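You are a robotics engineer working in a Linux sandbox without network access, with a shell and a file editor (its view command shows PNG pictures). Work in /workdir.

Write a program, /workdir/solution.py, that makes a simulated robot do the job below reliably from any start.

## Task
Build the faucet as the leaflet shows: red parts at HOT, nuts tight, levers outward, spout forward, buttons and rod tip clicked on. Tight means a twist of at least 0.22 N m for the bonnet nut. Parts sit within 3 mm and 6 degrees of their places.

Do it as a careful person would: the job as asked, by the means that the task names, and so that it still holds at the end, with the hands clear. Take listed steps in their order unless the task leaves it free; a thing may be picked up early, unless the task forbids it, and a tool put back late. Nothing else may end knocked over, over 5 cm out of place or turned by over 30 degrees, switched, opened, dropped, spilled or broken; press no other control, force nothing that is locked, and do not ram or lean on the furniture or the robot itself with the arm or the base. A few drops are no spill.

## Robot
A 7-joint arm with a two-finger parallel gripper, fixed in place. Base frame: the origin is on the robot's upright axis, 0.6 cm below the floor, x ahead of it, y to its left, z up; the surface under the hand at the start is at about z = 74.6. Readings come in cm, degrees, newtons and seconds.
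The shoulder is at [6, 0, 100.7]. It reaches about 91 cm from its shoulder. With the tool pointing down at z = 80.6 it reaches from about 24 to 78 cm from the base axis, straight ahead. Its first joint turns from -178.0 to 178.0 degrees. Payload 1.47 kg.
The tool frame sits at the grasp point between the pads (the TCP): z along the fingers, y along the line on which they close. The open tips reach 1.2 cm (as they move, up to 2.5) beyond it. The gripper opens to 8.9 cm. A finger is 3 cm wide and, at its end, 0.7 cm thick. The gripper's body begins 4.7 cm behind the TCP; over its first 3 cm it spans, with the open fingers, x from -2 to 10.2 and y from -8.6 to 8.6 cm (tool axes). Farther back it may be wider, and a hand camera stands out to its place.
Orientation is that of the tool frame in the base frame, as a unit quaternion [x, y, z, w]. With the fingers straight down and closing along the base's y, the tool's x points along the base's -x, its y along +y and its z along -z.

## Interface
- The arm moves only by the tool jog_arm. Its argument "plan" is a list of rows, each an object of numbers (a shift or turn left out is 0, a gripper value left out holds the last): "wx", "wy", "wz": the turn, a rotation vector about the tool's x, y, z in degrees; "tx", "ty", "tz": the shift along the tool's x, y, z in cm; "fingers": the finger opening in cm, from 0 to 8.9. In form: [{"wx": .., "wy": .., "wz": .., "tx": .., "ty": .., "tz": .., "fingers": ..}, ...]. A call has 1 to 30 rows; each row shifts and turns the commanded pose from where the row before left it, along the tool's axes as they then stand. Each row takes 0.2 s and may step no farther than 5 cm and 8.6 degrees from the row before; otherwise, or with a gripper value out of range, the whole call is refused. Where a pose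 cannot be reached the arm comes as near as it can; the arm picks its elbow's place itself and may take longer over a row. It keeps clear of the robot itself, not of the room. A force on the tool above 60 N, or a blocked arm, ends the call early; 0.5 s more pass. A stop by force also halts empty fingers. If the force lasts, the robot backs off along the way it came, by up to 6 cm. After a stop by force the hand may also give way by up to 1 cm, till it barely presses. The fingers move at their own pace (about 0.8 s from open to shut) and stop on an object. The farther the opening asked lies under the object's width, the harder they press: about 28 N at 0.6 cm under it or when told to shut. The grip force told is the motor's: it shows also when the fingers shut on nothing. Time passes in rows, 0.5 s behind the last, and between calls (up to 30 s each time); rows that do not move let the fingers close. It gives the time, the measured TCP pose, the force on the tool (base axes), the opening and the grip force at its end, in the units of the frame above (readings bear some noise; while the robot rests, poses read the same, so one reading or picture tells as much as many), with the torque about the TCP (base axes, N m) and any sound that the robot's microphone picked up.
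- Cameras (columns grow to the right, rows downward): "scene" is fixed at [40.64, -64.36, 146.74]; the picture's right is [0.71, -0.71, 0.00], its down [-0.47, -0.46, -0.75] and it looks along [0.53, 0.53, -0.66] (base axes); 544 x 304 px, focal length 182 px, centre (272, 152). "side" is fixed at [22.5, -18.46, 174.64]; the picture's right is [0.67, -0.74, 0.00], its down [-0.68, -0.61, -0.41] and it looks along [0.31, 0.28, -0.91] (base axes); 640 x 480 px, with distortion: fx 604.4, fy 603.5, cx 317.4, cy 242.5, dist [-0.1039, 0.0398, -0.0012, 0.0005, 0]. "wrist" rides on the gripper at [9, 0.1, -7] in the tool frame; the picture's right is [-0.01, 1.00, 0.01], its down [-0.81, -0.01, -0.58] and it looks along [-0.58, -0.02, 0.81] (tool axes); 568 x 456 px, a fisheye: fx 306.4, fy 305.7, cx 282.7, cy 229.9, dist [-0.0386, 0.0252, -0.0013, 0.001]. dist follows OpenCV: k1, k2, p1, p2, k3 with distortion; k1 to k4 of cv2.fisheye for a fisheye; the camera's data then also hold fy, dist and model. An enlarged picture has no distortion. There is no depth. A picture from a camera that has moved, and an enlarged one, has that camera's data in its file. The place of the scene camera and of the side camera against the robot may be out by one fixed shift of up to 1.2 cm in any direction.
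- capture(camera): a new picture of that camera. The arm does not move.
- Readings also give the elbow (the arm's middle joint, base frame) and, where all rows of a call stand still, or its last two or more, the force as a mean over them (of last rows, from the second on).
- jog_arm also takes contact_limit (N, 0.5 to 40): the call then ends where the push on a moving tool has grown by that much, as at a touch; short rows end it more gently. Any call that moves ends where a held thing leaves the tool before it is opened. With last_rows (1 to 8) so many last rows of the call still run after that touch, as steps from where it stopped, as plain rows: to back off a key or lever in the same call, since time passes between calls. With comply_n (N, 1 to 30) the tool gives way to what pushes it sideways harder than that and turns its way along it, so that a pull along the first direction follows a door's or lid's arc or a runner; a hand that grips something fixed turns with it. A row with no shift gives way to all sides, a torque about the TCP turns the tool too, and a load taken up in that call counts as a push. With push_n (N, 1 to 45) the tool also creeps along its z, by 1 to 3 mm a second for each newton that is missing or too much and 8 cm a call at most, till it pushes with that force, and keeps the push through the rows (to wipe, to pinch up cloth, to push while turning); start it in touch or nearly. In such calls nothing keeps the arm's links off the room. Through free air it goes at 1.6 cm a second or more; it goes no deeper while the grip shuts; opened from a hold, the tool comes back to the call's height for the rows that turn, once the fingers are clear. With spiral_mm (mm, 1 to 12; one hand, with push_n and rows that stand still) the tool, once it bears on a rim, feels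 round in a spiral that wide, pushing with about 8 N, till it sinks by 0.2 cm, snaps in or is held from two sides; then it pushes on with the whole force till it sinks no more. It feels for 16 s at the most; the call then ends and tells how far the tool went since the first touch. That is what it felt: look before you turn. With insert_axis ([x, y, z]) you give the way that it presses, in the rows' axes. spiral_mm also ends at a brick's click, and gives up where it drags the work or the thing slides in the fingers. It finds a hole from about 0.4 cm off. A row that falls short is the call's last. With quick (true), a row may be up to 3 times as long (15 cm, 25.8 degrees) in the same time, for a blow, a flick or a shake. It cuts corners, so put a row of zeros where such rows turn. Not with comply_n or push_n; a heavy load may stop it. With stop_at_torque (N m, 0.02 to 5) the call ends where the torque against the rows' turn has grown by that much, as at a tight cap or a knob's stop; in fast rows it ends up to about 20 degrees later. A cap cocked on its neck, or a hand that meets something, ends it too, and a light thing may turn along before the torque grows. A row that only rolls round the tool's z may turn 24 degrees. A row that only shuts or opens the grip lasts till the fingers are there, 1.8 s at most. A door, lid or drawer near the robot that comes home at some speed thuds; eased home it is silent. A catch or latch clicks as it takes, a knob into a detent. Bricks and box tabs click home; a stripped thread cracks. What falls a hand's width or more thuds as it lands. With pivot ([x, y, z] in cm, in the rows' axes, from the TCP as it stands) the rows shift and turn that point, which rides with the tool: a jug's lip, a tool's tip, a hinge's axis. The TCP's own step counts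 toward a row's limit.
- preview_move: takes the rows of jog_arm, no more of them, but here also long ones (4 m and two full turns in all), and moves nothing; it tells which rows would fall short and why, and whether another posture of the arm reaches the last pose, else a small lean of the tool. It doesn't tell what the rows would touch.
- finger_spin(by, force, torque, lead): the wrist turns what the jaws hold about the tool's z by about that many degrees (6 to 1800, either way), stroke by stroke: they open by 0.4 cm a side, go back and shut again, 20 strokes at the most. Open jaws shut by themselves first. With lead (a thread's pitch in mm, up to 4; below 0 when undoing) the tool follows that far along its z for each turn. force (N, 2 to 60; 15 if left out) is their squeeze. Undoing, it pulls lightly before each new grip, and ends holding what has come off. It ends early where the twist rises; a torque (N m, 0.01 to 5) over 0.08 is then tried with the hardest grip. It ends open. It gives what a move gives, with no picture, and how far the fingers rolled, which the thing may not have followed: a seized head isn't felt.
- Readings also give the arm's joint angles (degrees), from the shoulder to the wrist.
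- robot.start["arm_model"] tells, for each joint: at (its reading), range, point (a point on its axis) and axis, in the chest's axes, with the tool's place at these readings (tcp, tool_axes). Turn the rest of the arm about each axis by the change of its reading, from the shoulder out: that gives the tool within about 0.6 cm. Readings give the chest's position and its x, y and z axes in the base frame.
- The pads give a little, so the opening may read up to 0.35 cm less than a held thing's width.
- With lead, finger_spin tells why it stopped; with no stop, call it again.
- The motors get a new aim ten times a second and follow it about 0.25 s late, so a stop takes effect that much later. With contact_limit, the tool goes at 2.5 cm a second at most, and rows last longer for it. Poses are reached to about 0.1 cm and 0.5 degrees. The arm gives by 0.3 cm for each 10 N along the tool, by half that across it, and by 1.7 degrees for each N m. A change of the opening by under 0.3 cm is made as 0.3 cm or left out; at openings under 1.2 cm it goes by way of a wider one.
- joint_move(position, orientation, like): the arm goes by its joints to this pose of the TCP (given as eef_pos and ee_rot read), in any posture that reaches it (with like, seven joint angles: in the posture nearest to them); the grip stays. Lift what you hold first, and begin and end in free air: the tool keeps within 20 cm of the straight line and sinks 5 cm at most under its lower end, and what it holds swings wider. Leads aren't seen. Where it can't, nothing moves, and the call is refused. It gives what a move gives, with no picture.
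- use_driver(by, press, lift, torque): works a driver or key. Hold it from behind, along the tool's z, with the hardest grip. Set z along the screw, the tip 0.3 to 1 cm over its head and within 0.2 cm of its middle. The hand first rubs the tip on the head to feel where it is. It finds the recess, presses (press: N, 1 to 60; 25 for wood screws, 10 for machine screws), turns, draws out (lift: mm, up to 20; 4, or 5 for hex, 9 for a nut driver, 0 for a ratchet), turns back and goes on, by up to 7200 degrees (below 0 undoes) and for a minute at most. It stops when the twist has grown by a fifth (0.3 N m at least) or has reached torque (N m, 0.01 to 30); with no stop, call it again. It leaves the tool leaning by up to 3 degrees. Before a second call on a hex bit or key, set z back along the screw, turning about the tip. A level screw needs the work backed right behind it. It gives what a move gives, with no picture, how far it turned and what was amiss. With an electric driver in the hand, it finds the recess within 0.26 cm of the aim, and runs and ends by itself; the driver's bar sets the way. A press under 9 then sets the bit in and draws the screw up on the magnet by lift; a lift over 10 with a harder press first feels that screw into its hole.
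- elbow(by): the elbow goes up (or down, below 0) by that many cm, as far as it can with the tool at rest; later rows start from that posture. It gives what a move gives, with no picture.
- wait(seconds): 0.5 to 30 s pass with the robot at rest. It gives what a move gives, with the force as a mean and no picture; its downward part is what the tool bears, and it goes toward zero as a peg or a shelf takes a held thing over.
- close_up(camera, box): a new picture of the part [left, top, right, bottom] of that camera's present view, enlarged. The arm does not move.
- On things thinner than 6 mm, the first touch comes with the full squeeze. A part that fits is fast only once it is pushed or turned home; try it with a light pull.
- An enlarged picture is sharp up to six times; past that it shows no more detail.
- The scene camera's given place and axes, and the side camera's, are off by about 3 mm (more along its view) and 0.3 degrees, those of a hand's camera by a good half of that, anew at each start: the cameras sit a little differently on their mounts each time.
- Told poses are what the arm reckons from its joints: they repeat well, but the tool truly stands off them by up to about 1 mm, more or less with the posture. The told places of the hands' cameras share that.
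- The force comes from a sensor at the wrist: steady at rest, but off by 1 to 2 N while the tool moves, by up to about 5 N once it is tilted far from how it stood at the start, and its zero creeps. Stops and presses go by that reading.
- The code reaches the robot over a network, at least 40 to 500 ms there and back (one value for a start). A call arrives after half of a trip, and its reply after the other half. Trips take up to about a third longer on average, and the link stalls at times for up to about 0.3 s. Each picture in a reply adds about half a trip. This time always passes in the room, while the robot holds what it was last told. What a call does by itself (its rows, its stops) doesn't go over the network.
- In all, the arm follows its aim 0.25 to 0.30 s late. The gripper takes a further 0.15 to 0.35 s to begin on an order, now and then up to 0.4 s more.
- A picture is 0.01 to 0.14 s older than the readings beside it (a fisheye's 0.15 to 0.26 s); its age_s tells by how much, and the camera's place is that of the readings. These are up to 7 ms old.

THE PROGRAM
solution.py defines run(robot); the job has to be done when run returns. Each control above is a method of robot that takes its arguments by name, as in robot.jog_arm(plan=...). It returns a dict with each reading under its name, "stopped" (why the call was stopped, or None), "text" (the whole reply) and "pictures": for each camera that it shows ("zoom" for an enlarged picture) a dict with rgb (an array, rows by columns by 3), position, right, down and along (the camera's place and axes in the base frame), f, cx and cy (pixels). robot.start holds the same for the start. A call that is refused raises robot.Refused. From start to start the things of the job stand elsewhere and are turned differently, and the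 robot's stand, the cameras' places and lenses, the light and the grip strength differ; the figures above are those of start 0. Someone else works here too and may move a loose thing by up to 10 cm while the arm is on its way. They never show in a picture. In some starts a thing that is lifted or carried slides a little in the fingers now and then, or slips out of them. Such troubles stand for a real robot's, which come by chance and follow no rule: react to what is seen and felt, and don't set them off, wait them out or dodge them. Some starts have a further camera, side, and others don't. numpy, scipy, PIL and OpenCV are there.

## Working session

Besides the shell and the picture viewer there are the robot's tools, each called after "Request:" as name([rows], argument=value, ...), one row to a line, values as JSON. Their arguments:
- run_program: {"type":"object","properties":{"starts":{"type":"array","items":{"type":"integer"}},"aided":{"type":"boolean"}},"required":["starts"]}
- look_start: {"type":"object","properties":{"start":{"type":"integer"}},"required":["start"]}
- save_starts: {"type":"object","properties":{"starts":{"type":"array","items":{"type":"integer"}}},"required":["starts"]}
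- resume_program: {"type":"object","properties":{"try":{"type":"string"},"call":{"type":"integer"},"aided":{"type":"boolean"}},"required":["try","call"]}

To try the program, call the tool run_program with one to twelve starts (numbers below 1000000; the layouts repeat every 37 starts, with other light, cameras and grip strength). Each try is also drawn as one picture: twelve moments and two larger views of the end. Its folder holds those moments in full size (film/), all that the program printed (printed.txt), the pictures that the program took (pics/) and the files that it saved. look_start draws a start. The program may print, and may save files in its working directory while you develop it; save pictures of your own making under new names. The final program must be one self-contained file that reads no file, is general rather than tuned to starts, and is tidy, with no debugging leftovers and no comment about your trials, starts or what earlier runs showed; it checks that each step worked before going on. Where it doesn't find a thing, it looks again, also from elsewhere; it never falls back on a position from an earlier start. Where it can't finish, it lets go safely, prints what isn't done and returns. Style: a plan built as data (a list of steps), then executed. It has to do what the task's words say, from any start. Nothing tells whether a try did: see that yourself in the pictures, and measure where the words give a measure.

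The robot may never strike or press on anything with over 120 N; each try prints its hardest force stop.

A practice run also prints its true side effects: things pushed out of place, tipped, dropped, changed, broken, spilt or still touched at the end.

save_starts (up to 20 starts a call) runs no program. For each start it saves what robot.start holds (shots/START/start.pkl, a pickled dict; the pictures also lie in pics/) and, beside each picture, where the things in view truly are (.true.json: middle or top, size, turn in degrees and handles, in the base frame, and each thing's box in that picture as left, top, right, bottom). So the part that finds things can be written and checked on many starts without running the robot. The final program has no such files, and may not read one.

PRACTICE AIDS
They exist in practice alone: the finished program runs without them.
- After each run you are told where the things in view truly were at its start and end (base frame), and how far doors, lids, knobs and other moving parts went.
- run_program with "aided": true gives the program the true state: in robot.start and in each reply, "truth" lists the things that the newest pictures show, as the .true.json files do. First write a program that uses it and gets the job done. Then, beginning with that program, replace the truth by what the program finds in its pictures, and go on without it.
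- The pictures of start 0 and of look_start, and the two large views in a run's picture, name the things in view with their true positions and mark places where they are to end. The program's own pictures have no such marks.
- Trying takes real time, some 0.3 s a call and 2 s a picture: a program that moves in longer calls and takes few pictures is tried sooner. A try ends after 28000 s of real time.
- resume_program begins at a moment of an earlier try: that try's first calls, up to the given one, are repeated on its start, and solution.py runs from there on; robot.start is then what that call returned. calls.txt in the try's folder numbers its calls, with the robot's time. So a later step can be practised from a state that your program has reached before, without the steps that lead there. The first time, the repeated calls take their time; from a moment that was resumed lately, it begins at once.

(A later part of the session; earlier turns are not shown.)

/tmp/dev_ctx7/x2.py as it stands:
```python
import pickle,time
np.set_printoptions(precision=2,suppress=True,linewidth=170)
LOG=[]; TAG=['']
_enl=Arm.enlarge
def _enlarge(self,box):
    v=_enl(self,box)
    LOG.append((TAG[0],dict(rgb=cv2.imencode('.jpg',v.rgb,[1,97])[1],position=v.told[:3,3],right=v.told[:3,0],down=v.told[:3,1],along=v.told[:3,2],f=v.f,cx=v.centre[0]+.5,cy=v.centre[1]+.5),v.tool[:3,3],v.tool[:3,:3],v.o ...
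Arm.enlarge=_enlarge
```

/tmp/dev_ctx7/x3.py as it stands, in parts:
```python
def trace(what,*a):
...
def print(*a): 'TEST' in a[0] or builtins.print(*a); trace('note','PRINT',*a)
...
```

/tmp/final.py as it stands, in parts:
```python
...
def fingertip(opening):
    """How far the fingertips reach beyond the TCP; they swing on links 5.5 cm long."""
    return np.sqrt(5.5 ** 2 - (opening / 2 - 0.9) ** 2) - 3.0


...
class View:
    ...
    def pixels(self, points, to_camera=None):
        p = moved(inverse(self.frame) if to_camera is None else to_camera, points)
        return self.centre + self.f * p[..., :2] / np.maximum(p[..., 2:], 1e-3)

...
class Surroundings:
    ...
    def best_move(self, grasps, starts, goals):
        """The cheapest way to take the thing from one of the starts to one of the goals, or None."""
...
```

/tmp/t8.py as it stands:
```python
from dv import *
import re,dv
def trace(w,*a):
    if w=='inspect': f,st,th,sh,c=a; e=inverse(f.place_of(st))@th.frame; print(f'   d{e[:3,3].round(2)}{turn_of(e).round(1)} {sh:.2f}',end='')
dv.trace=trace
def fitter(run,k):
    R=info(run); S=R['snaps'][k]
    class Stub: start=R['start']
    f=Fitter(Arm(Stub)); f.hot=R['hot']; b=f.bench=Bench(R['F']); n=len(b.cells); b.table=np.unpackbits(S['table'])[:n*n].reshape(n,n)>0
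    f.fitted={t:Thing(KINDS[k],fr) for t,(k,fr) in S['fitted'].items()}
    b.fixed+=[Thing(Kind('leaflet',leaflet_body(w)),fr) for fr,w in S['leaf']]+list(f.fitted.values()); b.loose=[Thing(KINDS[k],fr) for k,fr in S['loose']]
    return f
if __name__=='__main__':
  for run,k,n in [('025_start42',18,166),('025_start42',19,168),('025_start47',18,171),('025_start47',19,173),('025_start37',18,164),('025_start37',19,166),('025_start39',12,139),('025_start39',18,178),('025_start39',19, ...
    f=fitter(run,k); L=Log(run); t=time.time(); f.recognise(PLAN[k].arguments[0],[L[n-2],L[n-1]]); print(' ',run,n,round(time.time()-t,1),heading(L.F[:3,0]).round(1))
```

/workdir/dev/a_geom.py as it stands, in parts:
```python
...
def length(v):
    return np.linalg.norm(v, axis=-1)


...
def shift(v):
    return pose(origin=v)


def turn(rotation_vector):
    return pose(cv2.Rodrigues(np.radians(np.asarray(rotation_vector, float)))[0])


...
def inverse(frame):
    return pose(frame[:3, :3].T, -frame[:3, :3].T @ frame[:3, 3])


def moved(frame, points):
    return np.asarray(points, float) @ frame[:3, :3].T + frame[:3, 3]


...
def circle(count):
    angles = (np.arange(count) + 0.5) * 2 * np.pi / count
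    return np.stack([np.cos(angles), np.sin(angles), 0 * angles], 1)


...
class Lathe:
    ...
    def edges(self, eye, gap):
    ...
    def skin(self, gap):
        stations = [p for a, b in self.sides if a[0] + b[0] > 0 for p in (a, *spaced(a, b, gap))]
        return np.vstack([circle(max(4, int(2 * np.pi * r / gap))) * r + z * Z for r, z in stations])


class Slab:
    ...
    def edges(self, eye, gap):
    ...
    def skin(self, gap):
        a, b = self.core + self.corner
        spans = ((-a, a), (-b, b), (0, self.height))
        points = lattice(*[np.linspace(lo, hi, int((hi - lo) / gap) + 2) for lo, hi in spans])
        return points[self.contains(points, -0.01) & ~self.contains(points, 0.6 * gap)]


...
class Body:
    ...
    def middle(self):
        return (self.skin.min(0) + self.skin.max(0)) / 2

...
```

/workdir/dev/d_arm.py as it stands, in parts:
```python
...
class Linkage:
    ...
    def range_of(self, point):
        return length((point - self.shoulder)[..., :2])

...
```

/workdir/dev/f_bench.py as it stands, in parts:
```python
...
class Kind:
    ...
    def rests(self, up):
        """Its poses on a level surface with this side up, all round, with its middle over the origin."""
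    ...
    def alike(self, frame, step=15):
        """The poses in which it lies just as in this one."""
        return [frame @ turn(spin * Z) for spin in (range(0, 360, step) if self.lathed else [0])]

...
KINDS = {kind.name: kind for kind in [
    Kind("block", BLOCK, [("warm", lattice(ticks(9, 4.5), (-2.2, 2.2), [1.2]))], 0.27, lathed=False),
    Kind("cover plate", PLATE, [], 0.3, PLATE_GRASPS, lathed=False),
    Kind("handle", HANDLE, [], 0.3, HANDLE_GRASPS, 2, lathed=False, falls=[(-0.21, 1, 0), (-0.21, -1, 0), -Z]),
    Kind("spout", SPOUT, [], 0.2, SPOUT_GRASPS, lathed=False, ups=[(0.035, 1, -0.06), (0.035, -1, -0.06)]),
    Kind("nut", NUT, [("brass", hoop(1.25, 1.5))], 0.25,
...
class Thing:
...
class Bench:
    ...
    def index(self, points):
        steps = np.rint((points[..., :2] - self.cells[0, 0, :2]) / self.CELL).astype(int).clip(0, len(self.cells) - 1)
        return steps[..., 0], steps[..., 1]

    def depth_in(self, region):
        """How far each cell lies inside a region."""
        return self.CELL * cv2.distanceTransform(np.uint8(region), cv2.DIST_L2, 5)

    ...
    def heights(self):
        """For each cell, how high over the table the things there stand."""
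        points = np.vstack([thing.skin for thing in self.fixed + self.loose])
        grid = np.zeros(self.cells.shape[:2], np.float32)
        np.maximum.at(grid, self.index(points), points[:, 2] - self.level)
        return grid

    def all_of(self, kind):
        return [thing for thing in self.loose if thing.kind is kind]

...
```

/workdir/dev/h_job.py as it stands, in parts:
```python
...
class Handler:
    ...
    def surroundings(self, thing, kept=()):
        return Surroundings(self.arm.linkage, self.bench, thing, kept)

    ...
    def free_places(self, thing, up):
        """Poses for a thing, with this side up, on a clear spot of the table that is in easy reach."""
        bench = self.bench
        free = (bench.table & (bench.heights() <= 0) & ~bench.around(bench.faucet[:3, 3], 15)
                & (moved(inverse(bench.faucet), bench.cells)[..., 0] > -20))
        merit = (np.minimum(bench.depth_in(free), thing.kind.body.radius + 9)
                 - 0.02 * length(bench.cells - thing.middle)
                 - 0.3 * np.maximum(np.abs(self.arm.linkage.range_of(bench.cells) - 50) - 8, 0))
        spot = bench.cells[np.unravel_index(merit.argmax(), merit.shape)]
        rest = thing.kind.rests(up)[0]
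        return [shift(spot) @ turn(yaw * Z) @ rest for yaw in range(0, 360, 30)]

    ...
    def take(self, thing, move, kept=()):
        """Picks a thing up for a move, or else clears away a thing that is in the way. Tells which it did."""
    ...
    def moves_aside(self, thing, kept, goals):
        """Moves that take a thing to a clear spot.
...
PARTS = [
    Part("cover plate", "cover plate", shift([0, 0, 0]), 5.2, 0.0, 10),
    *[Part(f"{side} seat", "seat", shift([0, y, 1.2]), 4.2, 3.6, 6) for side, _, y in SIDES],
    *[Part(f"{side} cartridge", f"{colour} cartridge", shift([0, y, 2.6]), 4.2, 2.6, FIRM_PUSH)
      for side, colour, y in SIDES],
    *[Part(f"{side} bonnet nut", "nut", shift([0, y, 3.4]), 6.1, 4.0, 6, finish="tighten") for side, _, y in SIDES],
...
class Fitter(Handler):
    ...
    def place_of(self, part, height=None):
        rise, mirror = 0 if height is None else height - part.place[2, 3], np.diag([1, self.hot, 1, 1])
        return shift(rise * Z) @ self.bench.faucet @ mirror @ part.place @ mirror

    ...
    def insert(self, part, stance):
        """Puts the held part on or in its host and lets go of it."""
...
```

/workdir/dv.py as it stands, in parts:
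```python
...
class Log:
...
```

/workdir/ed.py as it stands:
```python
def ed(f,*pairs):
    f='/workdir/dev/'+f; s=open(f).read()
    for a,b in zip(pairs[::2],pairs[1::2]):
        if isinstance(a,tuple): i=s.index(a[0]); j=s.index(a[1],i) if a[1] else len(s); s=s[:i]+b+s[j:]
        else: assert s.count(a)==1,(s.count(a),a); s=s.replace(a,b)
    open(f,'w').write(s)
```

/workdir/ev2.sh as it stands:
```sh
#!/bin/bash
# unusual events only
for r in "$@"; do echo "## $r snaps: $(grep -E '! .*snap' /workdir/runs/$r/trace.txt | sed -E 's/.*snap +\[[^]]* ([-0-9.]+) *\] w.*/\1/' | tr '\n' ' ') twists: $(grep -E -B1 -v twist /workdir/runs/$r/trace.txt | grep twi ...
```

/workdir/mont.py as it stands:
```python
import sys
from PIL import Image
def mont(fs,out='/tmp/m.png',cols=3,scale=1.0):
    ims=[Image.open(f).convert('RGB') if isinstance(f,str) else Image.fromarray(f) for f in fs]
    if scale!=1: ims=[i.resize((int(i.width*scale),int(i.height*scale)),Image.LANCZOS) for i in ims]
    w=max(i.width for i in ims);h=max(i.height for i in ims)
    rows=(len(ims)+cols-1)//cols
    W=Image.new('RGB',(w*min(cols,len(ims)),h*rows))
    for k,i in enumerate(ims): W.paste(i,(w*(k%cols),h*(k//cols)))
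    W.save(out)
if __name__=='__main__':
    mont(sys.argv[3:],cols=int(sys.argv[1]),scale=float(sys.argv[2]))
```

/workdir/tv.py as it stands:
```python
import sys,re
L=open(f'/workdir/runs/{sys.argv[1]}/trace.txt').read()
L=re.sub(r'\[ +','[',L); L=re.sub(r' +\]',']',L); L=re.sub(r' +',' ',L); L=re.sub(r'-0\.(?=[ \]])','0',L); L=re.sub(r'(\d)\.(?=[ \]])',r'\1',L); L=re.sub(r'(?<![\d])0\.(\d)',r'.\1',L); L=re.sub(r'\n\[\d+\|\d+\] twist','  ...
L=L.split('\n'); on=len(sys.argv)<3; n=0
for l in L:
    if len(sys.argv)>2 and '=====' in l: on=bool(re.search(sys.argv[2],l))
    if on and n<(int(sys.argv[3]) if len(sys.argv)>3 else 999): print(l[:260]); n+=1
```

```bash
cd /workdir; ./ev2.sh 048_start{86,89,90,91,95,98} | cut -c1-110; python3 tv.py 048_start94 '12 HOT handle' 30 | cut -c1-200
```

```text
## 048_start86 snaps: 30.1 20.3 20.1  twists: 0.42 0.33 
## 048_start89 snaps: 36. 39.4 35.  twists: 0.28 0.33 
[29] ! jog_arm stopped in row 4: the held thing left the tool; the commande [0 0 .1] w 4.76 before [-.11 .03 .
[29] P cover plate: the part slipped out of the fingers
[60] ! jog_arm stopped in row 1: the arm was blocked; the commanded pose is [-2.3 -2 3.2] w 1.48 before [-2.8 
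[68] ! jog_arm stopped in row 1: the arm was blocked; the commanded pose is [-1.3 -1.5 2.5] w 1.48 before [-4.
[145] straighten
## 048_start90 snaps: 14.2 24.8 32.8  twists: 0.33 0.26 
## 048_start91 snaps: 23.6 31.3 34.3  twists: 0.33 0.30 
## 048_start95 snaps: 13.4 6.1 6.3  twists: 0.26 0.32 
[105] P spout ring: the ring is no longer where it was
## 048_start98 snaps: 38.5 29.9 29.  twists: 0.28 0.37 
[44] P COLD seat: the seat is no longer where it was
[124|981] ===== 12 HOT handle 1229.9 1235 124
[126|990] take handle sc.52 s0 @[3.5 30.4 .1] cost .8+.8+.8 lean15 to[0 5 2] []
[127|996] sighted handle d[-.11 .08 .01] .72 
[128|1000] sighted handle d[-.03 0 .03] .66 
[128|1005] ! joint_move the held thing left the tool; the commanded pose is now the [-.1 -.1 .4] w 2.19 before [-.1 -.4 0] [0 .03 .06] at [2 28 4]
[128|1005] PRINT HOT handle: the part slipped out of the fingers
[133|1030] inspect d[-.32 .39 .1][0 -.2 161.7] .11 col1.00
[133|1030] inspect d[-.26 .56 3.12][-18 -17.7 156.2] .18 col1.00
[135|1039] take handle sc.45 s1 @[10.3 24.5 -1.5] cost 6.5+1.4+5.0 lean60 to[-6 -50 -3] []
[136|1045] sighted handle d[-.06 .06 .21] .78 
[137|1051] sighted handle d[-.03 .01 .05] .77 
[137|1073] ! joint_move the held thing left the tool; the commanded pose is now the [0 1.5 1.9] w .0 before [.3 1.5 -.3] [.12 .08 .03] at [-5 -49 3]
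[137|1073] PRINT HOT handle: the part slipped out of the fingers
[137|1074] ! jog_arm thud [0 1.4 1.9] w .0 before [0 1.5 1.9] [0 0 0] at [-5 -49 3]
[142|1100] inspect d[-.33 .36 .2][.2 -.2 161] .11 col1.00
[142|1100] inspect d[-.11 -.53 3.08][-21.9 -5 152.3] .16 col1.00
[144|1109] take handle sc.56 s0 @[-9.8 32.1 .2] cost .8+.8+.8 lean15 to[0 5 2] []
[145|1115] sighted handle d[.05 -.02 0] .74 
[146|1118] sighted handle d[.03 -.03 0] .61 
[147|1135] hold kept[.05 .01 -.03][0 .5 .5] .58 slid[.06 .01 -.03][0 .5 .5] .59
[148|1137] host nut d[0 -.02 0] .76
[148|1156] sunk left -.02 at[.05 5.09 1.88] F[-2 -1 19]
[150|1169] inspect d[-.02 0 -.01][-.2 .6 .1] .66 col1.00
```

```bash
cd /workdir && ./py - <<'E'
import sys; sys.path.insert(0,'/tmp')
from t8 import *
run='048_start94'; L=Log(run); f=fitter(run,12); b=f.bench
loc=moved(inverse(b.faucet),b.cells[b.table]); print(loc.min(0),loc.max(0))
def g(k):
    v=L[k]; im=np.clip(255*(v.rgb/255)**.7,0,255).astype(np.uint8).copy()
    for p in [(-5,-49),(-5,-59),(-15,-49)]: cv2.circle(im,tuple(v.pixels(moved(b.faucet,[*p,-3])).astype(int).tolist()),5,(255,0,255),-1)
    return im
m=np.dstack([b.table*120+(b.heights()>0)*135]*3).astype(np.uint8)[::-1,::-1]
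mont([g(135),g(136),g(137),cv2.resize(m,(568,568))],cols=4,scale=.5)
E
sed -n '1052,1076p' runs/048_start94/calls.txt | awk '{printf "%s %s; ",$2,$4}'
```

```text
[-22.432 -65.042  -3.   ] [50.047 65.221 -3.   ]
1350.6 jog_arm; 1351.7 joint_move; 1352.5 jog_arm; 1353.5 joint_move; 1354.5 jog_arm; 1355.5 joint_move; 1356.4 joint_move; 1357.3 joint_move; 1358.2 joint_move; 1359.2 joint_move; 1360.9 joint_move; 1362.0 joint_move; 1363.7 jog_arm; 1364.6 joint_move; 1365.8 jog_arm; 1366.8 joint_move; 1367.8 joint_move; 1368.8 joint_move; 1370.5 joint_move; 1372.0 joint_move; 1373.8 jog_arm; 1375.0 jog_arm; 1376.3 jog_arm; 1378.1 jog_arm; 1380.2 joint_move; 
```

View /tmp/m.png

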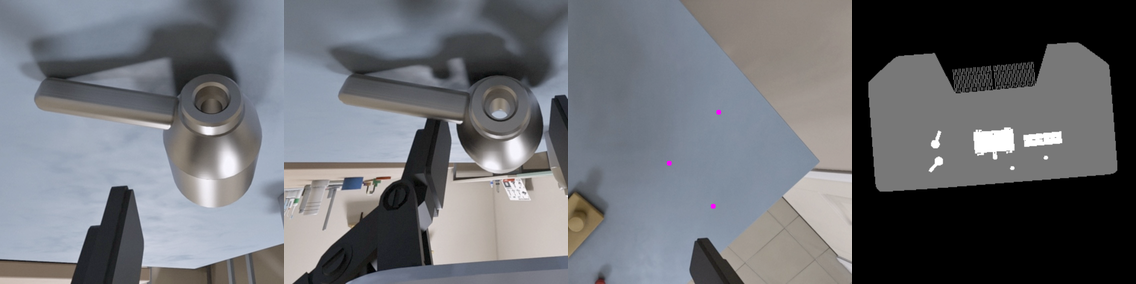

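```bash
cd /workdir && cat > /tmp/t25.py <<'E'
import os,re,numpy as np
for r in sorted(os.listdir('runs')):
    if not re.match(r'0(27|28|29|3\d|4\d)_',r) or not os.path.exists(f'runs/{r}/trace.txt'): continue
    T=open(f'runs/{r}/trace.txt').read().split('\n'); take=None
    for i,l in enumerate(T):
        m=re.match(r'\[\d+\|(\d+)\] take (.*?) sc([.\d]+) s(\d) @\[(.*?)\].*lean(\d+) to\[(.*?)\]',l)
        if m: take=m
        if 'sighted' in l: c0=int(re.match(r'\[\d+\|(\d+)',l)[1])
        if 'left the tool' in l and take:
            at=re.search(r' at \[(.*?)\]',l)
            if not at: continue
            at=np.array(at[1].split(),float); p0=np.array(take[5].split(),float); to=np.array(take[7].split(),float)
            nx=next((re.match(r'\[\d+\|(\d+)\] take (.*?) sc([.\d]+) s(\d) @\[(.*?)\]',x) for x in T[i:] if f'take {take[2]} sc' in x),None)
            q=np.array(nx[5].split(),float) if nx else at*np.nan
            print(r[:3],r[9:],take[2],'s'+take[4],'L'+take[6],l.split()[2],'calls',int(re.match(r'\[\d+\|(\d+)',l)[1])-c0,f'gone {np.hypot(*(at-p0)[:2]):.0f}/{np.hypot(*(to-p0)[:2]):.0f} z{at[2]:.0f}','roll',(q-at)[:2].round(),nx and 's'+nx[4])
E
python3 /tmp/t25.py
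```

```text
027 41 blue cartridge s0 L0 jog_arm calls 5 gone 2/15 z5 roll [-0.  0.] s0
027 41 blue cartridge s0 L0 jog_arm calls 7 gone 4/13 z9 roll [-8. -2.] s2
027 46 spout s0 L52 joint_move calls 15 gone 33/50 z8 roll [-5. 15.] s0
027 46 red button s0 L0 jog_arm calls 3 gone 0/22 z12 roll [-1. -6.] s0
027 76 blue button s0 L0 joint_move calls 6 gone 7/26 z3 roll [4. 1.] s2
027 77 rod s0 L0 jog_arm calls 2 gone 0/17 z9 roll [-8. -3.] s1
027 77 spout s0 L90 jog_arm calls 2 gone 4/18 z3 roll [-1. -4.] s0
037 74 rod s1 L75 jog_arm calls 32 gone 41/39 z8 roll [nan nan] None
040 13 handle s0 L15 jog_arm calls 10 gone 17/26 z14 roll [-8. 10.] s2
040 13 handle s2 L60 joint_move calls 5 gone 5/14 z3 roll [5. 1.] s2
040 14 ring s0 L0 joint_move calls 5 gone 4/19 z3 roll [-1.  0.] s0
040 14 handle s0 L15 joint_move calls 6 gone 11/39 z7 roll [3. 0.] s2
040 15 handle s0 L15 joint_move calls 4 gone 4/28 z12 roll [ 1. -6.] s2
040 17 spout s0 L90 joint_move calls 17 gone 62/70 z3 roll [-1.  2.] s0
040 17 handle s0 L0 joint_move calls 9 gone 7/18 z4 roll [ 3. -5.] s1
040 18 spout s0 L52 joint_move calls 5 gone 6/37 z6 roll [1. 3.] s0
041 23 spout s0 L90 jog_arm calls 3 gone 5/37 z2 roll [-4.  4.] s0
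044 49 spout s0 L90 joint_move calls 13 gone 20/46 z8 roll [-8.  4.] s0
044 53 nut s0 L0 jog_arm calls 3 gone 0/15 z2 roll [ 0. -0.] s0
044 53 nut s0 L0 joint_move calls 4 gone 3/16 z4 roll [1. 4.] s2
044 53 nut s1 L45 joint_move calls 3 gone 2/36 z2 roll [ 2. -1.] s2
044 53 spout s0 L52 joint_move calls 13 gone 34/49 z7 roll [5. 1.] s0
046 59 cover plate s0 L0 jog_arm calls 2 gone 0/13 z2 roll [ 1. -0.] s0
046 59 red button s0 L0 joint_move calls 4 gone 5/29 z7 roll [ 0. -0.] s0
048 89 cover plate s0 L0 jog_arm calls 2 gone 1/13 z2 roll [ 0. -0.] s0
048 94 nut s0 L0 jog_arm calls 2 gone 0/15 z2 roll [0. 0.] s0
048 94 handle s0 L15 joint_move calls 5 gone 3/26 z4 roll [ 8. -4.] s1
048 94 handle s1 L60 joint_move calls 22 gone 75/76 z3 roll [-5. 81.] s0
```

```bash
cd /workdir && for r in 040_start13 040_start14 040_start15 040_start17 $(ls runs | grep -E "^04[23]"); do echo $r; python3 tv.py $r | grep -E -A4 "take handle sc.... ?s[123]|take handle sc... s[123]" | grep -E "take|hold|left" | cut -c1-140; done; ./py - <<'E'
from dv import *
k=KINDS['handle']
for g in k.grasps:
    if abs(g.cost-6.5)<.01: 
        H=inverse(g.frame); print(moved(H,[[0,0,0],[0,0,3.65],[7,0,5.3]]).round(2).tolist(), round(fingertip(4.3),2))
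E
```

```text
040_start13
[212|1550] take handle sc.50 s2 @[-8.4 24.4 -1.5] cost 5.0+.3+.4 lean90 to[-4 38 -1] []
[215|1575] hold kept[-.01 -.01 .03][.3 -.3 0] .56 slid[-.01 -.01 .03][.3 -.3 0] .56
[217|1594] take handle sc.45 s2 @[-3.3 42.1 -1.4] cost 6.5+2.9+4.7 lean60 to[-8 26 -3] []
[220|1626] hold kept[-.02 0 -.03][0 -.3 -.1] .71 slid[-.02 0 -.03][0 -.3 -.1] .71
[224|1650] take handle sc.45 s2 @[-6.2 16.8 -1.5] cost 6.5+3.0+4.6 lean60 to[-6 36 -3] []
[227|1678] hold kept[.04 -.01 -.05][-.7 -.2 .6] .69 slid[.04 -.01 -.05][-.7 -.2 .6] .70
[231|1704] take handle sc.47 s2 @[-2.8 45.7 -1.3] cost 6.5+3.6+6.0 lean60 to[-7 27 -3] []
[234|1738] hold kept[-.02 -.01 .01][.3 -.1 .1] .67 slid[-.02 -.01 .01][.3 -.1 .1] .67
[238|1765] take handle sc.48 s2 @[-1.7 37.3 -1.4] cost 6.5+3.4+4.7 lean60 to[-9 25 -3] []
[240|1782] ! joint_move the held thing left the tool; the commanded pose is now the [0 -.7 3.2] w .37 before [.4 -.7 2] [.02 0 -.01] at [-5 
[247|1816] take handle sc.47 s2 @[.1 34.2 -1.1] cost 5.0+1.0+.2 lean90 to[-13 22 -1] []
[250|1839] hold kept[.01 -.01 .05][1 .1 0] .68 slid[.01 -.01 .05][1 .1 0] .68
[252|1856] take handle sc.45 s2 @[-8.8 21.4 -1.5] cost 6.5+3.3+4.7 lean60 to[-6 40 -3] []
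[255|1897] hold kept[-.02 .03 -.02][-1 -.3 0] .72 slid[-.03 .03 -.02][-1 -.3 0] .72
[259|1925] take handle sc.50 s2 @[3.9 43.1 -1.1] cost 5.0+.9+.2 lean90 to[-9 28 -1] []
[262|1953] hold kept[-.01 -.01 .04][.5 .1 0] .71 slid[-.01 -.01 .04][.5 .1 0] .71
[264|1972] take handle sc.50 s2 @[-5.9 26 -1.9] cost 7.2+3.2+5.1 lean60 to[-6 46 -3] []
[267|2010] hold kept[.02 -.03 .02][-.1 0 .4] .51 slid[.03 -.03 .02][-.1 0 .4] .51
[269|2030] take handle sc.58 s0 @[-5.5 43.4 .1] cost .8+1.1+.9 lean15 to[0 5 2] []
040_start14
[145|1130] take handle sc.46 s2 @[-1.7 23.4 -1] cost 5.0+.8+.3 lean90 to[-5 39 -1] []
[148|1151] hold kept[-.01 -.01 .02][-.8 .2 0] .69 slid[-.01 -.01 .02][-.8 .2 0] .69
[150|1170] take handle sc.46 s2 @[-3.3 42.7 -1.4] cost 6.5+2.7+4.6 lean60 to[7 29 -3] []
[153|1201] hold kept[.04 -.02 -.05][-.5 -.2 .3] .76 slid[.04 -.02 -.05][-.5 -.2 .3] .76
[155|1219] take handle sc.54 s0 @[9.5 29.8 .1] cost .8+.7+.8 lean15 to[0 -5 2] []
040_start15
[156|1196] take handle sc.44 s2 @[1.6 12.6 -1.4] cost 1.3+1.3+.2 lean90 to[-5 16 -1] []
[158|1221] take handle sc.45 s2 @[-.7 16 -1.4] cost 5.8+2.2+.1 lean75 to[-5 32 -1] []
[161|1241] hold kept[-.01 0 -.02][-.2 -.1 .1] .69 slid[-.01 0 -.02][-.2 -.1 .1] .69
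[163|1260] take handle sc.46 s2 @[-2.9 35.1 -1.4] cost 6.5+2.8+4.7 lean60 to[-11 22 -3] []
[166|1303] hold kept[-.03 0 -.05][-.4 -1 -.2] .76 slid[-.04 0 -.05][-.4 -1 -.2] .76
[168|1320] take handle sc.55 s0 @[-8.4 21.7 .2] cost .8+.8+.8 lean15 to[0 -5 2] []
040_start17
[353|2400] take handle sc.47 s1 @[-1 34.4 -1.5] cost 6.5+3.2+4.8 lean60 to[-6 -29 -3] []
[356|2436] hold kept[-.06 .01 .03][0 -.2 -.1] .70 slid[-.06 .01 .03][0 -.2 -.1] .70
[358|2453] take handle sc.56 s0 @[-4.2 -30.9 .1] cost .8+.7+.8 lean15 to[0 5 2] []
042_start19
043_start20
[12|104] take handle sc.48 s2 @[-2.3 38.5 -1.5] cost 6.5+2.1+5.0 lean60 to[14 26 -3] []
[15|136] hold kept[.04 -.03 .05][.2 .5 .6] .75 slid[.04 -.03 .05][.2 .5 .6] .75
[17|154] take handle sc.56 s0 @[15.9 26.8 .2] cost .8+.7+.8 lean15 to[0 -5 2] []
[[-1.86, -0.0, 2.53], [1.3, 0.0, 0.71], [2.0, 6.85, -1.38]] 2.36
[[1.86, -0.0, 2.53], [-1.3, 0.0, 0.71], [-3.46, 6.85, 1.14]] 2.36
[[-1.86, 0.0, 0.38], [1.3, -0.0, 2.21], [3.46, 6.85, 1.77]] 2.36
[[1.86, 0.0, 0.38], [-1.3, -0.0, 2.21], [-2.0, 6.85, 4.29]] 2.36
[[-1.86, -0.0, 2.53], [1.3, 0.0, 0.71], [2.0, -6.85, -1.38]] 2.36
[[1.86, -0.0, 2.53], [-1.3, 0.0, 0.71], [-3.46, -6.85, 1.14]] 2.36
[[-1.86, 0.0, 0.38], [1.3, -0.0, 2.21], [3.46, -6.85, 1.77]] 2.36
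[[1.86, 0.0, 0.38], [-1.3, -0.0, 2.21], [-2.0, -6.85, 4.29]] 2.36
[[-1.86, -0.0, 2.53], [1.3, 0.0, 0.71], [3.46, 6.85, 1.14]] 2.36
[[1.86, -0.0, 2.53], [-1.3, 0.0, 0.71], [-2.0, 6.85, -1.38]] 2.36
[[-1.86, 0.0, 0.38], [1.3, -0.0, 2.21], [2.0, 6.85, 4.29]] 2.36
[[1.86, 0.0, 0.38], [-1.3, -0.0, 2.21], [-3.46, 6.85, 1.77]] 2.36
[[-1.86, -0.0, 2.53], [1.3, 0.0, 0.71], [3.46, -6.85, 1.14]] 2.36
[[1.86, -0.0, 2.53], [-1.3, 0.0, 0.71], [-2.0, -6.85, -1.38]] 2.36
[[-1.86, 0.0, 0.38], [1.3, -0.0, 2.21], [2.0, -6.85, 4.29]] 2.36
[[1.86, 0.0, 0.38], [-1.3, -0.0, 2.21], [-3.46, -6.85, 1.77]] 2.36
```

```bash
cd /workdir && ./py - <<'E'
from ed import ed
ed('h_job.py',
'''        """Poses for a thing, with this side up, on a clear spot of the table that is in easy reach."""
''','''        """Poses for a thing, with this side up, on a clear spot that is near, in easy reach and off the edges."""
''',
"""                 - 0.02 * length(bench.cells - thing.middle)
                 - 0.3 * np""","""                 + 0.15 * np.minimum(bench.depth_in(bench.table), 28) - 0.07 * length(bench.cells - thing.middle)
                 - 0.4 * np""")
E
cat > /tmp/t26.py <<'E'
import sys; sys.path.insert(0,'/tmp')
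from t8 import *
rng=np.random.default_rng(1)
for run in ['048_start94','048_start86','048_start89','048_start91','048_start98','046_start51']:
  out=[]
  for k,name,si in [(12,'handle',1),(1,'spout',None),(4,'red cartridge',2),(7,'nut',2)]:
      kind=KINDS[name]; f=fitter(run,k); b=f.bench; old=b.all_of(kind)[0]; b.loose.remove(old); part=next(p for p in PARTS if p.kind==name)
      goals=kind.alike(f.place_of(part,part.release)) if si else (); spot=np.r_[old.middle[:2],b.level]
      if name=='nut': goals=kind.alike(f.place_of(PARTS[6],4.0))
      th=Thing(kind,shift(spot)@turn(rng.uniform(0,360)*Z)@kind.rests(kind.sides[si])[0]) if si else old; s=name[:5]+':'
      for n in range(4):
        b.loose.append(th)
        m=goals and f.surroundings(th).best_move(kind.firm_grasps,kind.alike(th.frame),goals)
        if m: s+=f'F{m.cost:.0f}'; break
        m=next(filter(None,f.moves_aside(th,(),goals)),None)
        if not m: s+='X'; break
        b.loose.remove(th); d=th.middle
        th=Thing(kind,m.goal.frame); dz=th.skin[:,2].min()-b.level; th.frame=shift(-dz*Z)@th.frame
        p=moved(inverse(b.faucet),th.middle); s+=f's{th.side}({m.cost:.0f} @{p[0]:.0f},{p[1]:.0f} r{f.arm.linkage.range_of(th.middle):.0f} d{length(d-th.middle):.0f})'
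        if not si: break
      out.append(s)
  print(run[9:],*out)
E
./py /tmp/t26.py
```

```text
94 handl:s0(14 @-3,49 r65 d20)F2 spout:s1(2 @-4,-54 r61 d20) red c:s1(8 @-3,-50 r58 d46)F8 nut:s1(17 @-4,44 r60 d20)F4
86 handl:s1(13 @-5,-35 r61 d41)s0(14 @-9,-22 r52 d14)F2 spout:s0(7 @-8,-49 r67 d25) red c:s1(11 @-9,-42 r61 d33)F7 nut:s1(17 @-9,-40 r60 d12)F4
89 handl:s0(15 @-6,28 r58 d15)F2 spout:s0(8 @-8,-49 r75 d24) red c:s1(5 @-14,-25 r55 d8)F8 nut:s1(18 @-12,33 r55 d14)F4
91 handl:s0(22 @-3,35 r64 d20)F2 spout:s0(0 @-7,-50 r57 d16) red c:s1(10 @-8,32 r59 d30)F10 nut:s1(24 @-8,31 r58 d16)F4
98 handl:s1(11 @4,-31 r50 d31)s0(14 @-4,-51 r56 d21)F2 spout:s0(2 @-1,-41 r52 d21) red c:s1(7 @3,-40 r54 d29)F8 nut:s1(19 @3,-39 r54 d28)F4
51 handl:s0(14 @9,34 r64 d19)F2 spout:s0(0 @-7,-46 r57 d16) red c:s1(6 @5,30 r58 d39)F7 nut:s1(18 @-8,-43 r54 d13)F4
```

```bash
cd /workdir && ./py - <<'E'
import re
s=open('dev/h_job.py').read()
a=s.index("        merit = (np.minimum(bench.depth_in(free)"); b=s.index("        spot = bench.cells[np.unravel_index(merit")
s=s[:a]+"""        merit = (np.interp(bench.depth_in(free) - thing.kind.body.radius, [-10, 5, 9], [-30, 0, 2.4])
                 + 0.15 * np.minimum(bench.depth_in(bench.table), 28) - 0.07 * length(bench.cells - thing.middle)
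                 - 0.04 * np.maximum(np.abs(self.arm.linkage.range_of(bench.cells) - 50) - 8, 0) ** 2)
"""+s[b:]
open('dev/h_job.py','w').write(s)
E
./py /tmp/t26.py
```

```text
94 handl:s0(14 @-2,48 r65 d18)F2 spout:s1(2 @6,-51 r65 d20) red c:s1(8 @2,-48 r60 d45)F8 nut:s1(17 @-4,44 r60 d20)F4
86 handl:s1(13 @-4,27 r63 d27)s0(14 @-6,-36 r61 d64)F2 spout:s0(7 @-10,-47 r64 d26) red c:s1(11 @-9,-42 r61 d33)F7 nut:s1(17 @-9,-40 r60 d12)F4
89 handl:s0(15 @-6,28 r58 d15)F2 spout:s0(8 @-8,-49 r75 d24) red c:s1(5 @-14,-25 r55 d8)F8 nut:s1(18 @-11,26 r53 d9)F4
91 handl:s0(22 @-3,35 r64 d20)F2 spout:s0(0 @-7,-51 r58 d16) red c:s1(10 @-3,31 r62 d30)F10 nut:s1(24 @-4,31 r61 d13)F4
98 handl:s1(11 @4,-31 r50 d31)s0(14 @-4,-51 r56 d21)F2 spout:s0(2 @-1,-41 r52 d21) red c:s1(7 @3,-40 r54 d29)F8 nut:s1(19 @3,-39 r54 d28)F4
51 handl:s0(14 @9,34 r64 d19)F2 spout:s0(0 @-5,-49 r60 d16) red c:s1(6 @5,30 r58 d39)F7 nut:s1(17 @-0,-31 r52 d11)F4
```

```bash
cd /workdir && sed -i 's/\[-10, 5, 9\], \[-30, 0, 2.4\]/[-10, 1, 5, 9], [-44, 0, 5, 7.4]/' dev/h_job.py && ./py /tmp/t26.py | cut -c1-170 && ./final.sh /tmp/final.py && ./build.sh dev/x2.py dev/x3.py dev/x5.py; python3 tv.py 048_start91 | grep "=====" | awk '{printf "%s:%s ",$3,$(NF-2)}'
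```

```text
94 handl:s0(14 @-2,48 r65 d18)F2 spout:s1(2 @6,-51 r65 d20) red c:s1(8 @2,-48 r60 d45)F8 nut:s1(17 @-4,44 r60 d20)F4
86 handl:s1(13 @-4,27 r63 d27)s0(14 @-6,-36 r61 d64)F2 spout:s0(7 @-10,-47 r64 d26) red c:s1(11 @-9,-42 r61 d33)F7 nut:s1(17 @-9,-40 r60 d12)F4
89 handl:s0(15 @-6,28 r58 d15)F2 spout:s0(8 @-9,-47 r73 d24) red c:s1(5 @-14,-25 r55 d8)F8 nut:s1(18 @-11,26 r53 d9)F4
91 handl:s0(22 @-3,35 r64 d20)F2 spout:s0(0 @-7,-51 r58 d16) red c:s1(10 @-3,31 r62 d30)F10 nut:s1(24 @-4,31 r61 d13)F4
98 handl:s1(11 @4,-31 r50 d31)s0(14 @-4,-51 r56 d21)F2 spout:s0(2 @-1,-41 r52 d21) red c:s1(7 @3,-40 r54 d29)F8 nut:s1(19 @3,-39 r54 d28)F4
51 handl:s0(14 @9,34 r64 d19)F2 spout:s0(0 @-5,-49 r60 d16) red c:s1(6 @5,30 r58 d39)F7 nut:s1(17 @-0,-31 r52 d11)F4
2209 lines; long: [] False trailing [] blank3 0
local edges {'gap'}
local skin {'gap'}
undefined set() once []
1:209.9 2:328.4 3:407.1 4:488.4 5:671.4 6:789.4 7:1028.9 8:1240.1 9:1332.5 10:1459.2 11:1546.0 12:1664.5 13:1774.9 14:1911.4 15:2061.5 16:2214.0 17:2228.7 18:2244.2 19:2262.2 
```

Request:
run_program(starts=[111,113,114,115,116,118,120])

```text
start 111: the program ran to its end; ended at 1768 s after 1293 calls; force stops 0; side effects: none; picture: runs/049_start111/film.png
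truly, at the start (base frame, cm): cover plate middle [38.1, 8.5, 75.5], turned -82.0 degrees; valve seat middle [29.9, 18.7, 75.3], turned -37.0 degrees; hot cartridge middle [49.2, -2.5, 77.0], turned -77.0 degrees; faucet handle middle [60.7, 11.8, 77.8], turned 87.0 degrees; valve seat middle [42.2, 38.9, 75.3], turned -45.0 degrees; cold cartridge middle [30.4, -1.2, 77.0], turned 158.0 degrees; faucet handle middle [57.3, 25.5, 77.8], turned 98.0 degrees; spout ring middle [53.3, 40.6, 75.1], turned -180.0 degrees; spout middle [58.2, -23.6, 76.4], turned 56.0 degrees; lift rod middle [60.3, -13.9, 79.4], turned -73.0 degrees; bonnet nut middle [55.0, -11.7, 75.4], turned 31.0 degrees; hot index button middle [49.5, 35.7, 75.4], turned -88.0 degrees; bonnet nut middle [46.2, -15.9, 75.4], turned 176.0 degrees; cold index button middle [34.2, -5.5, 75.4], turned -28.0 degrees; lift rod tip middle [41.9, -7.5, 75.5], turned -19.0 degrees
truly, at the end (base frame, cm): cover plate middle [48.2, 11.5, 78.5], turned -87.0 degrees; valve seat middle [47.3, 16.6, 79.5], turned -60.0 degrees; hot cartridge middle [47.3, 16.6, 82.6], turned -59.0 degrees; faucet handle middle [47.9, 3.8, 82.6], turned -87.0 degrees; valve seat middle [47.8, 6.4, 79.5], turned -81.0 degrees; cold cartridge middle [47.8, 6.4, 82.6], turned 161.0 degrees; faucet handle middle [47.2, 19.1, 82.6], turned 93.0 degrees; spout ring middle [47.5, 11.5, 79.9], turned 138.0 degrees; spout middle [43.5, 11.3, 86.4], turned -87.0 degrees; lift rod middle [50.1, 11.6, 81.2], turned -56.0 degrees; bonnet nut middle [47.3, 16.6, 81.8], turned 90.0 degrees; hot index button middle [47.3, 16.6, 85.9], turned -82.0 degrees; bonnet nut middle [47.8, 6.4, 81.8], turned -121.0 degrees; cold index button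 middle [47.8, 6.4, 85.9], turned -40.0 degrees; lift rod tip middle [50.1, 11.6, 84.7], turned 27.0 degrees; parts block middle [61.6, -12.6, 76.5], turned -104.0 degrees
done

start 113: the program ran to its end; ended at 1666 s after 1367 calls; force stops 0; side effects: none; picture: runs/049_start113/film.png
truly, at the start (base frame, cm): cover plate middle [26.0, 38.3, 73.9], turned -61.0 degrees; valve seat middle [15.0, 51.0, 73.7], turned -1.0 degrees; hot cartridge middle [53.2, 52.8, 75.4], turned -156.0 degrees; faucet handle middle [20.0, 78.3, 76.2], turned 160.0 degrees; valve seat middle [6.6, 55.9, 73.7], turned 130.0 degrees; cold cartridge middle [40.3, 55.0, 75.4], turned -10.0 degrees; faucet handle middle [33.8, 64.4, 76.2], turned 17.0 degrees; spout ring middle [8.9, 50.6, 73.5], turned 74.0 degrees; spout middle [60.1, 26.1, 74.3], turned 19.0 degrees; lift rod middle [56.0, 36.0, 77.8], turned 108.0 degrees; bonnet nut middle [40.3, 25.0, 73.8], turned -178.0 degrees; hot index button middle [48.1, 22.7, 73.8], turned -20.0 degrees; bonnet nut middle [43.4, 28.8, 73.8], turned -29.0 degrees; cold index button middle [35.8, 20.0, 73.8], turned -103.0 degrees; lift rod tip middle [0.0, 59.0, 73.9], turned -1.0 degrees; parts block middle [51.6, 37.1, 74.9], turned -19.0 degrees
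truly, at the end (base frame, cm): cover plate middle [30.0, 49.2, 76.9], turned -41.0 degrees; valve seat middle [25.8, 52.0, 77.9], turned 12.0 degrees; hot cartridge middle [25.7, 52.1, 81.1], turned -32.0 degrees; faucet handle middle [35.4, 43.8, 81.1], turned -41.0 degrees; valve seat middle [33.5, 45.4, 77.9], turned 97.0 degrees; cold cartridge middle [33.5, 45.4, 81.1], turned -6.0 degrees; faucet handle middle [23.8, 53.8, 81.1], turned 139.0 degrees; spout ring middle [29.6, 48.7, 78.3], turned 35.0 degrees; spout middle [27.0, 45.6, 84.8], turned -40.0 degrees; lift rod middle [31.3, 50.7, 79.6], turned 128.0 degrees; bonnet nut middle [33.5, 45.4, 80.2], turned -129.0 degrees; hot index button middle [25.7, 52.1, 84.4], turned 29.0 degrees; bonnet nut middle [25.7, 52.0, 80.2], turned 33.0 degrees; cold index button middle [33.5, 45.4, 84.4], turned -114.0 degrees; lift rod tip middle [31.3, 50.7, 83.2], turned 3.0 degrees; parts block middle [51.6, 37.1, 74.9], turned -19.0 degrees
done

start 114: the program ran to its end; ended at 1623 s after 1346 calls; force stops 0; side effects: none; picture: runs/049_start114/film.png
truly, at the start (base frame, cm): cover plate middle [31.5, 0.1, 74.6], turned -88.0 degrees; valve seat middle [35.0, -21.0, 74.4], turned 82.0 degrees; hot cartridge middle [40.9, -25.1, 76.1], turned 81.0 degrees; faucet handle middle [54.5, 20.6, 76.8], turned 115.0 degrees; valve seat middle [32.7, -13.9, 74.4], turned -13.0 degrees; cold cartridge middle [44.0, -11.5, 76.1], turned -100.0 degrees; faucet handle middle [60.5, 0.5, 76.8], turned -116.0 degrees; spout ring middle [55.9, 32.4, 74.1], turned 15.0 degrees; spout middle [49.3, -27.8, 75.3], turned 76.0 degrees; lift rod middle [55.0, -15.5, 78.5], turned -129.0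 degrees; bonnet nut middle [33.3, -25.6, 74.5], turned -8.0 degrees; hot index button middle [31.0, 22.1, 74.5], turned -103.0 degrees; bonnet nut middle [38.0, 15.8, 74.5], turned -107.0 degrees; cold index button middle [27.8, -22.2, 74.5], turned -167.0 degrees; lift rod tip middle [44.7, 24.0, 74.6], turned 93.0 degrees
truly, at the end (base frame, cm): cover plate middle [45.5, 0.2, 77.6], turned -90.0 degrees; valve seat middle [44.7, -4.9, 78.6], turned 155.0 degrees; hot cartridge middle [44.7, 5.3, 81.7], turned 112.0 degrees; faucet handle middle [44.7, -7.5, 81.7], turned -90.0 degrees; valve seat middle [44.7, 5.3, 78.6], turned 13.0 degrees; cold cartridge middle [44.7, -4.9, 81.7], turned -10.0 degrees; faucet handle middle [44.7, 7.8, 81.7], turned 90.0 degrees; spout ring middle [44.8, 0.2, 78.9], turned -16.0 degrees; spout middle [40.7, 0.1, 85.5], turned -89.0 degrees; lift rod middle [47.3, 0.2, 80.3], turned -115.0 degrees; bonnet nut middle [44.7, -4.9, 80.9], turned 68.0 degrees; hot index button middle [44.7, 5.3, 85.0], turned -102.0 degrees; bonnet nut middle [44.7, 5.3, 80.9], turned -108.0 degrees; cold index button middle [44.7, -5.0, 85.0], turned -166.0 degrees; lift rod tip middle [47.3, 0.2, 83.8], turned 64.0 degrees; parts block middle [56.3, -15.3, 75.6], turned -101.0 degrees
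COLD button: the part slipped out of the fingers
done

start 115: the program ran to its end; ended at 2166 s after 1344 calls; force stops 0; side effects: none; picture: runs/049_start115/film.png
truly, at the start (base frame, cm): cover plate middle [25.5, 28.1, 74.9], turned -19.0 degrees; valve seat middle [48.3, 17.9, 74.7], turned 129.0 degrees; hot cartridge middle [67.1, 15.1, 76.3], turned -88.0 degrees; faucet handle middle [26.1, 50.2, 77.1], turned 10.0 degrees; valve seat middle [16.4, 41.3, 74.7], turned 151.0 degrees; cold cartridge middle [51.7, 30.0, 76.3], turned -7.0 degrees; faucet handle middle [17.7, 56.0, 77.1], turned 166.0 degrees; spout ring middle [38.1, 50.0, 74.4], turned 63.0 degrees; spout middle [57.0, 23.2, 75.3], turned -144.0 degrees; lift rod middle [61.1, 32.0, 78.8], turned -146.0 degrees; bonnet nut middle [14.0, 46.9, 74.8], turned -41.0 degrees; hot index button middle [37.8, 14.2, 74.8], turned 19.0 degrees; bonnet nut middle [9.8, 38.7, 74.8], turned 169.0 degrees; cold index button middle [39.0, 24.2, 74.8], turned -54.0 degrees; lift rod tip middle [3.7, 53.1, 74.9], turned 90.0 degrees; parts block middle [58.9, 34.9, 75.8], turned -37.0 degrees
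truly, at the end (base frame, cm): cover plate middle [33.9, 38.3, 77.9], turned -42.0 degrees; valve seat middle [37.3, 34.4, 78.9], turned 150.0 degrees; hot cartridge middle [29.6, 41.2, 82.0], turned -41.0 degrees; faucet handle middle [27.7, 42.9, 82.0], turned 138.0 degrees; valve seat middle [29.7, 41.2, 78.9], turned 143.0 degrees; cold cartridge middle [37.3, 34.4, 82.0], turned 11.0 degrees; faucet handle middle [39.2, 32.7, 82.0], turned -42.0 degrees; spout ring middle [33.5, 37.8, 79.2], turned 94.0 degrees; spout middle [30.7, 34.8, 85.7], turned -42.0 degrees; lift rod middle [35.2, 39.7, 80.6], turned -126.0 degrees; bonnet nut middle [29.6, 41.2, 81.2], turned -16.0 degrees; hot index button middle [29.6, 41.2, 85.3], turned 67.0 degrees; bonnet nut middle [37.3, 34.4, 81.2], turned 165.0 degrees; cold index button middle [37.3, 34.4, 85.3], turned 41.0 degrees; lift rod tip middle [35.2, 39.7, 84.1], turned 33.0 degrees; parts block middle [58.9, 34.9, 75.8], turned -37.0 degrees
HOT bonnet nut: the part slipped out of the fingers
done

start 116: the program ran to its end; ended at 1728 s after 1421 calls; force stops 0; side effects: none; picture: runs/049_start116/film.png
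truly, at the start (base frame, cm): cover plate middle [18.2, 36.7, 75.6], turned -77.0 degrees; valve seat middle [44.3, 26.3, 75.4], turned 65.0 degrees; hot cartridge middle [42.1, 52.7, 77.0], turned 129.0 degrees; faucet handle middle [6.9, 62.6, 77.8], turned -127.0 degrees; valve seat middle [36.7, 54.7, 75.4], turned -144.0 degrees; cold cartridge middle [44.5, 8.8, 77.0], turned -161.0 degrees; faucet handle middle [24.0, 65.9, 77.8], turned 115.0 degrees; spout ring middle [27.4, 31.3, 75.1], turned -89.0 degrees; spout middle [79.2, 36.3, 76.0], turned -1.0 degrees; lift rod middle [59.2, 25.2, 79.5], turned -4.0 degrees; bonnet nut middle [25.9, 51.8, 75.5], turned -97.0 degrees; hot index button middle [45.2, 16.0, 75.5], turned -20.0 degrees; bonnet nut middle [11.8, 51.1, 75.5], turned 17.0 degrees; cold index button middle [11.9, 75.6, 75.5], turned -128.0 degrees; lift rod tip middle [45.7, 32.8, 75.6], turned 61.0 degrees
truly, at the end (base frame, cm): cover plate middle [36.7, 42.7, 78.6], turned -39.0 degrees; valve seat middle [40.2, 39.0, 79.6], turned 84.0 degrees; hot cartridge middle [32.3, 45.4, 82.7], turned 135.0 degrees; faucet handle middle [42.1, 37.4, 82.7], turned -39.0 degrees; valve seat middle [32.3, 45.4, 79.6], turned -100.0 degrees; cold cartridge middle [40.2, 39.0, 82.7], turned -125.0 degrees; faucet handle middle [30.3, 47.1, 82.7], turned 141.0 degrees; spout ring middle [36.3, 42.2, 79.9], turned -127.0 degrees; spout middle [33.8, 39.0, 86.4], turned -37.0 degrees; lift rod middle [37.9, 44.2, 81.3], turned 16.0 degrees; bonnet nut middle [32.3, 45.4, 81.9], turned -141.0 degrees; hot index button middle [32.3, 45.4, 86.0], turned 61.0 degrees; bonnet nut middle [40.2, 39.0, 81.9], turned 0.0 degrees; cold index button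 middle [40.2, 38.9, 86.0], turned 148.0 degrees; lift rod tip middle [37.9, 44.2, 84.8], turned 67.0 degrees; parts block middle [60.7, 27.4, 76.5], turned -77.0 degrees
done

start 118: the program ran to its end; ended at 1931 s after 1454 calls; force stops 0; side effects: none; picture: runs/049_start118/film.png
truly, at the start (base frame, cm): cover plate middle [32.8, 31.5, 75.0], turned -98.0 degrees; valve seat middle [20.7, 46.5, 74.8], turned -21.0 degrees; hot cartridge middle [64.9, 29.6, 77.7], turned 54.0 degrees; faucet handle middle [25.5, 59.6, 77.3], turned -130.0 degrees; valve seat middle [46.5, 22.6, 74.8], turned -59.0 degrees; cold cartridge middle [58.5, 16.4, 76.5], turned -56.0 degrees; faucet handle middle [41.3, 50.1, 77.3], turned -133.0 degrees; spout ring middle [59.6, 52.1, 74.6], turned -25.0 degrees; spout middle [82.2, 24.8, 75.5], turned 100.0 degrees; lift rod middle [65.0, 27.3, 78.9], turned -21.0 degrees; bonnet nut middle [49.5, 15.7, 74.9], turned -48.0 degrees; hot index button middle [28.2, 49.5, 74.9], turned -107.0 degrees; bonnet nut middle [18.7, 51.4, 74.9], turned -99.0 degrees; cold index button middle [10.5, 51.8, 74.9], turned 46.0 degrees; lift rod tip middle [49.8, 28.5, 75.0], turned -166.0 degrees; parts block middle [66.5, 29.8, 76.0], turned -56.0 degrees
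truly, at the end (base frame, cm): cover plate middle [41.3, 42.4, 78.0], turned -45.0 degrees; valve seat middle [37.2, 45.5, 79.0], turned -49.0 degrees; hot cartridge middle [37.3, 45.6, 82.2], turned 24.0 degrees; faucet handle middle [35.5, 47.4, 82.1], turned 134.0 degrees; valve seat middle [44.5, 38.4, 79.0], turned -42.0 degrees; cold cartridge middle [44.5, 38.4, 82.2], turned -26.0 degrees; faucet handle middle [46.4, 36.6, 82.2], turned -43.0 degrees; spout ring middle [40.9, 41.9, 79.4], turned -31.0 degrees; spout middle [38.0, 39.1, 85.9], turned -44.0 degrees; lift rod middle [42.7, 43.8, 80.7], turned -11.0 degrees; bonnet nut middle [44.5, 38.4, 81.3], turned 24.0 degrees; hot index button middle [37.2, 45.6, 85.5], turned 164.0 degrees; bonnet nut middle [37.3, 45.5, 81.3], turned -59.0 degrees; cold index button middle [44.6, 38.4, 85.5], turned -44.0 degrees; lift rod tip middle [42.7, 43.8, 84.3], turned -120.0 degrees; parts block middle [66.5, 29.8, 76.0], turned -56.0 degrees
HOT seat: the seat is no longer where it was
done

start 120: the program ran to its end; ended at 1845 s after 1461 calls; force stops 0; side effects: none; picture: runs/049_start120/film.png
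truly, at the start (base frame, cm): cover plate middle [32.6, 33.6, 74.8], turned 144.0 degrees; valve seat middle [43.3, 31.5, 74.6], turned -66.0 degrees; hot cartridge middle [38.1, 21.9, 76.3], turned -123.0 degrees; faucet handle middle [24.5, 77.6, 77.0], turned -171.0 degrees; valve seat middle [56.2, 30.1, 74.6], turned -154.0 degrees; cold cartridge middle [39.8, 57.7, 76.3], turned 161.0 degrees; faucet handle middle [11.9, 69.5, 77.0], turned -125.0 degrees; spout ring middle [43.9, 25.3, 74.3], turned -162.0 degrees; spout middle [68.0, 19.2, 75.2], turned -117.0 degrees; lift rod middle [70.7, 27.0, 78.7], turned 50.0 degrees; bonnet nut middle [29.0, 51.0, 74.7], turned -33.0 degrees; hot index button middle [50.7, 30.0, 74.7], turned -119.0 degrees; bonnet nut middle [13.3, 59.3, 74.7], turned -120.0 degrees; cold index button middle [26.3, 44.6, 74.7], turned -165.0 degrees; lift rod tip middle [22.9, 47.6, 74.8], turned -126.0 degrees
truly, at the end (base frame, cm): cover plate middle [42.2, 45.4, 77.8], turned -46.0 degrees; valve seat middle [38.2, 48.6, 78.8], turned -71.0 degrees; hot cartridge middle [38.2, 48.6, 81.9], turned -94.0 degrees; faucet handle middle [36.4, 50.5, 81.9], turned 134.0 degrees; valve seat middle [45.3, 41.2, 78.8], turned -125.0 degrees; cold cartridge middle [45.3, 41.2, 81.9], turned 144.0 degrees; faucet handle middle [47.0, 39.4, 81.9], turned -46.0 degrees; spout ring middle [41.8, 44.9, 79.1], turned -149.0 degrees; spout middle [38.8, 42.1, 85.6], turned -47.0 degrees; lift rod middle [43.6, 46.7, 80.5], turned -41.0 degrees; bonnet nut middle [38.2, 48.6, 81.1], turned -69.0 degrees; hot index button middle [38.2, 48.6, 85.2], turned -105.0 degrees; bonnet nut middle [45.3, 41.2, 81.1], turned 159.0 degrees; cold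 index button middle [45.3, 41.2, 85.2], turned 119.0 degrees; lift rod tip middle [43.6, 46.6, 84.0], turned -172.0 degrees; parts block middle [71.1, 30.3, 75.8], turned -51.0 degrees
COLD seat: the seat is no longer where it was
done
```

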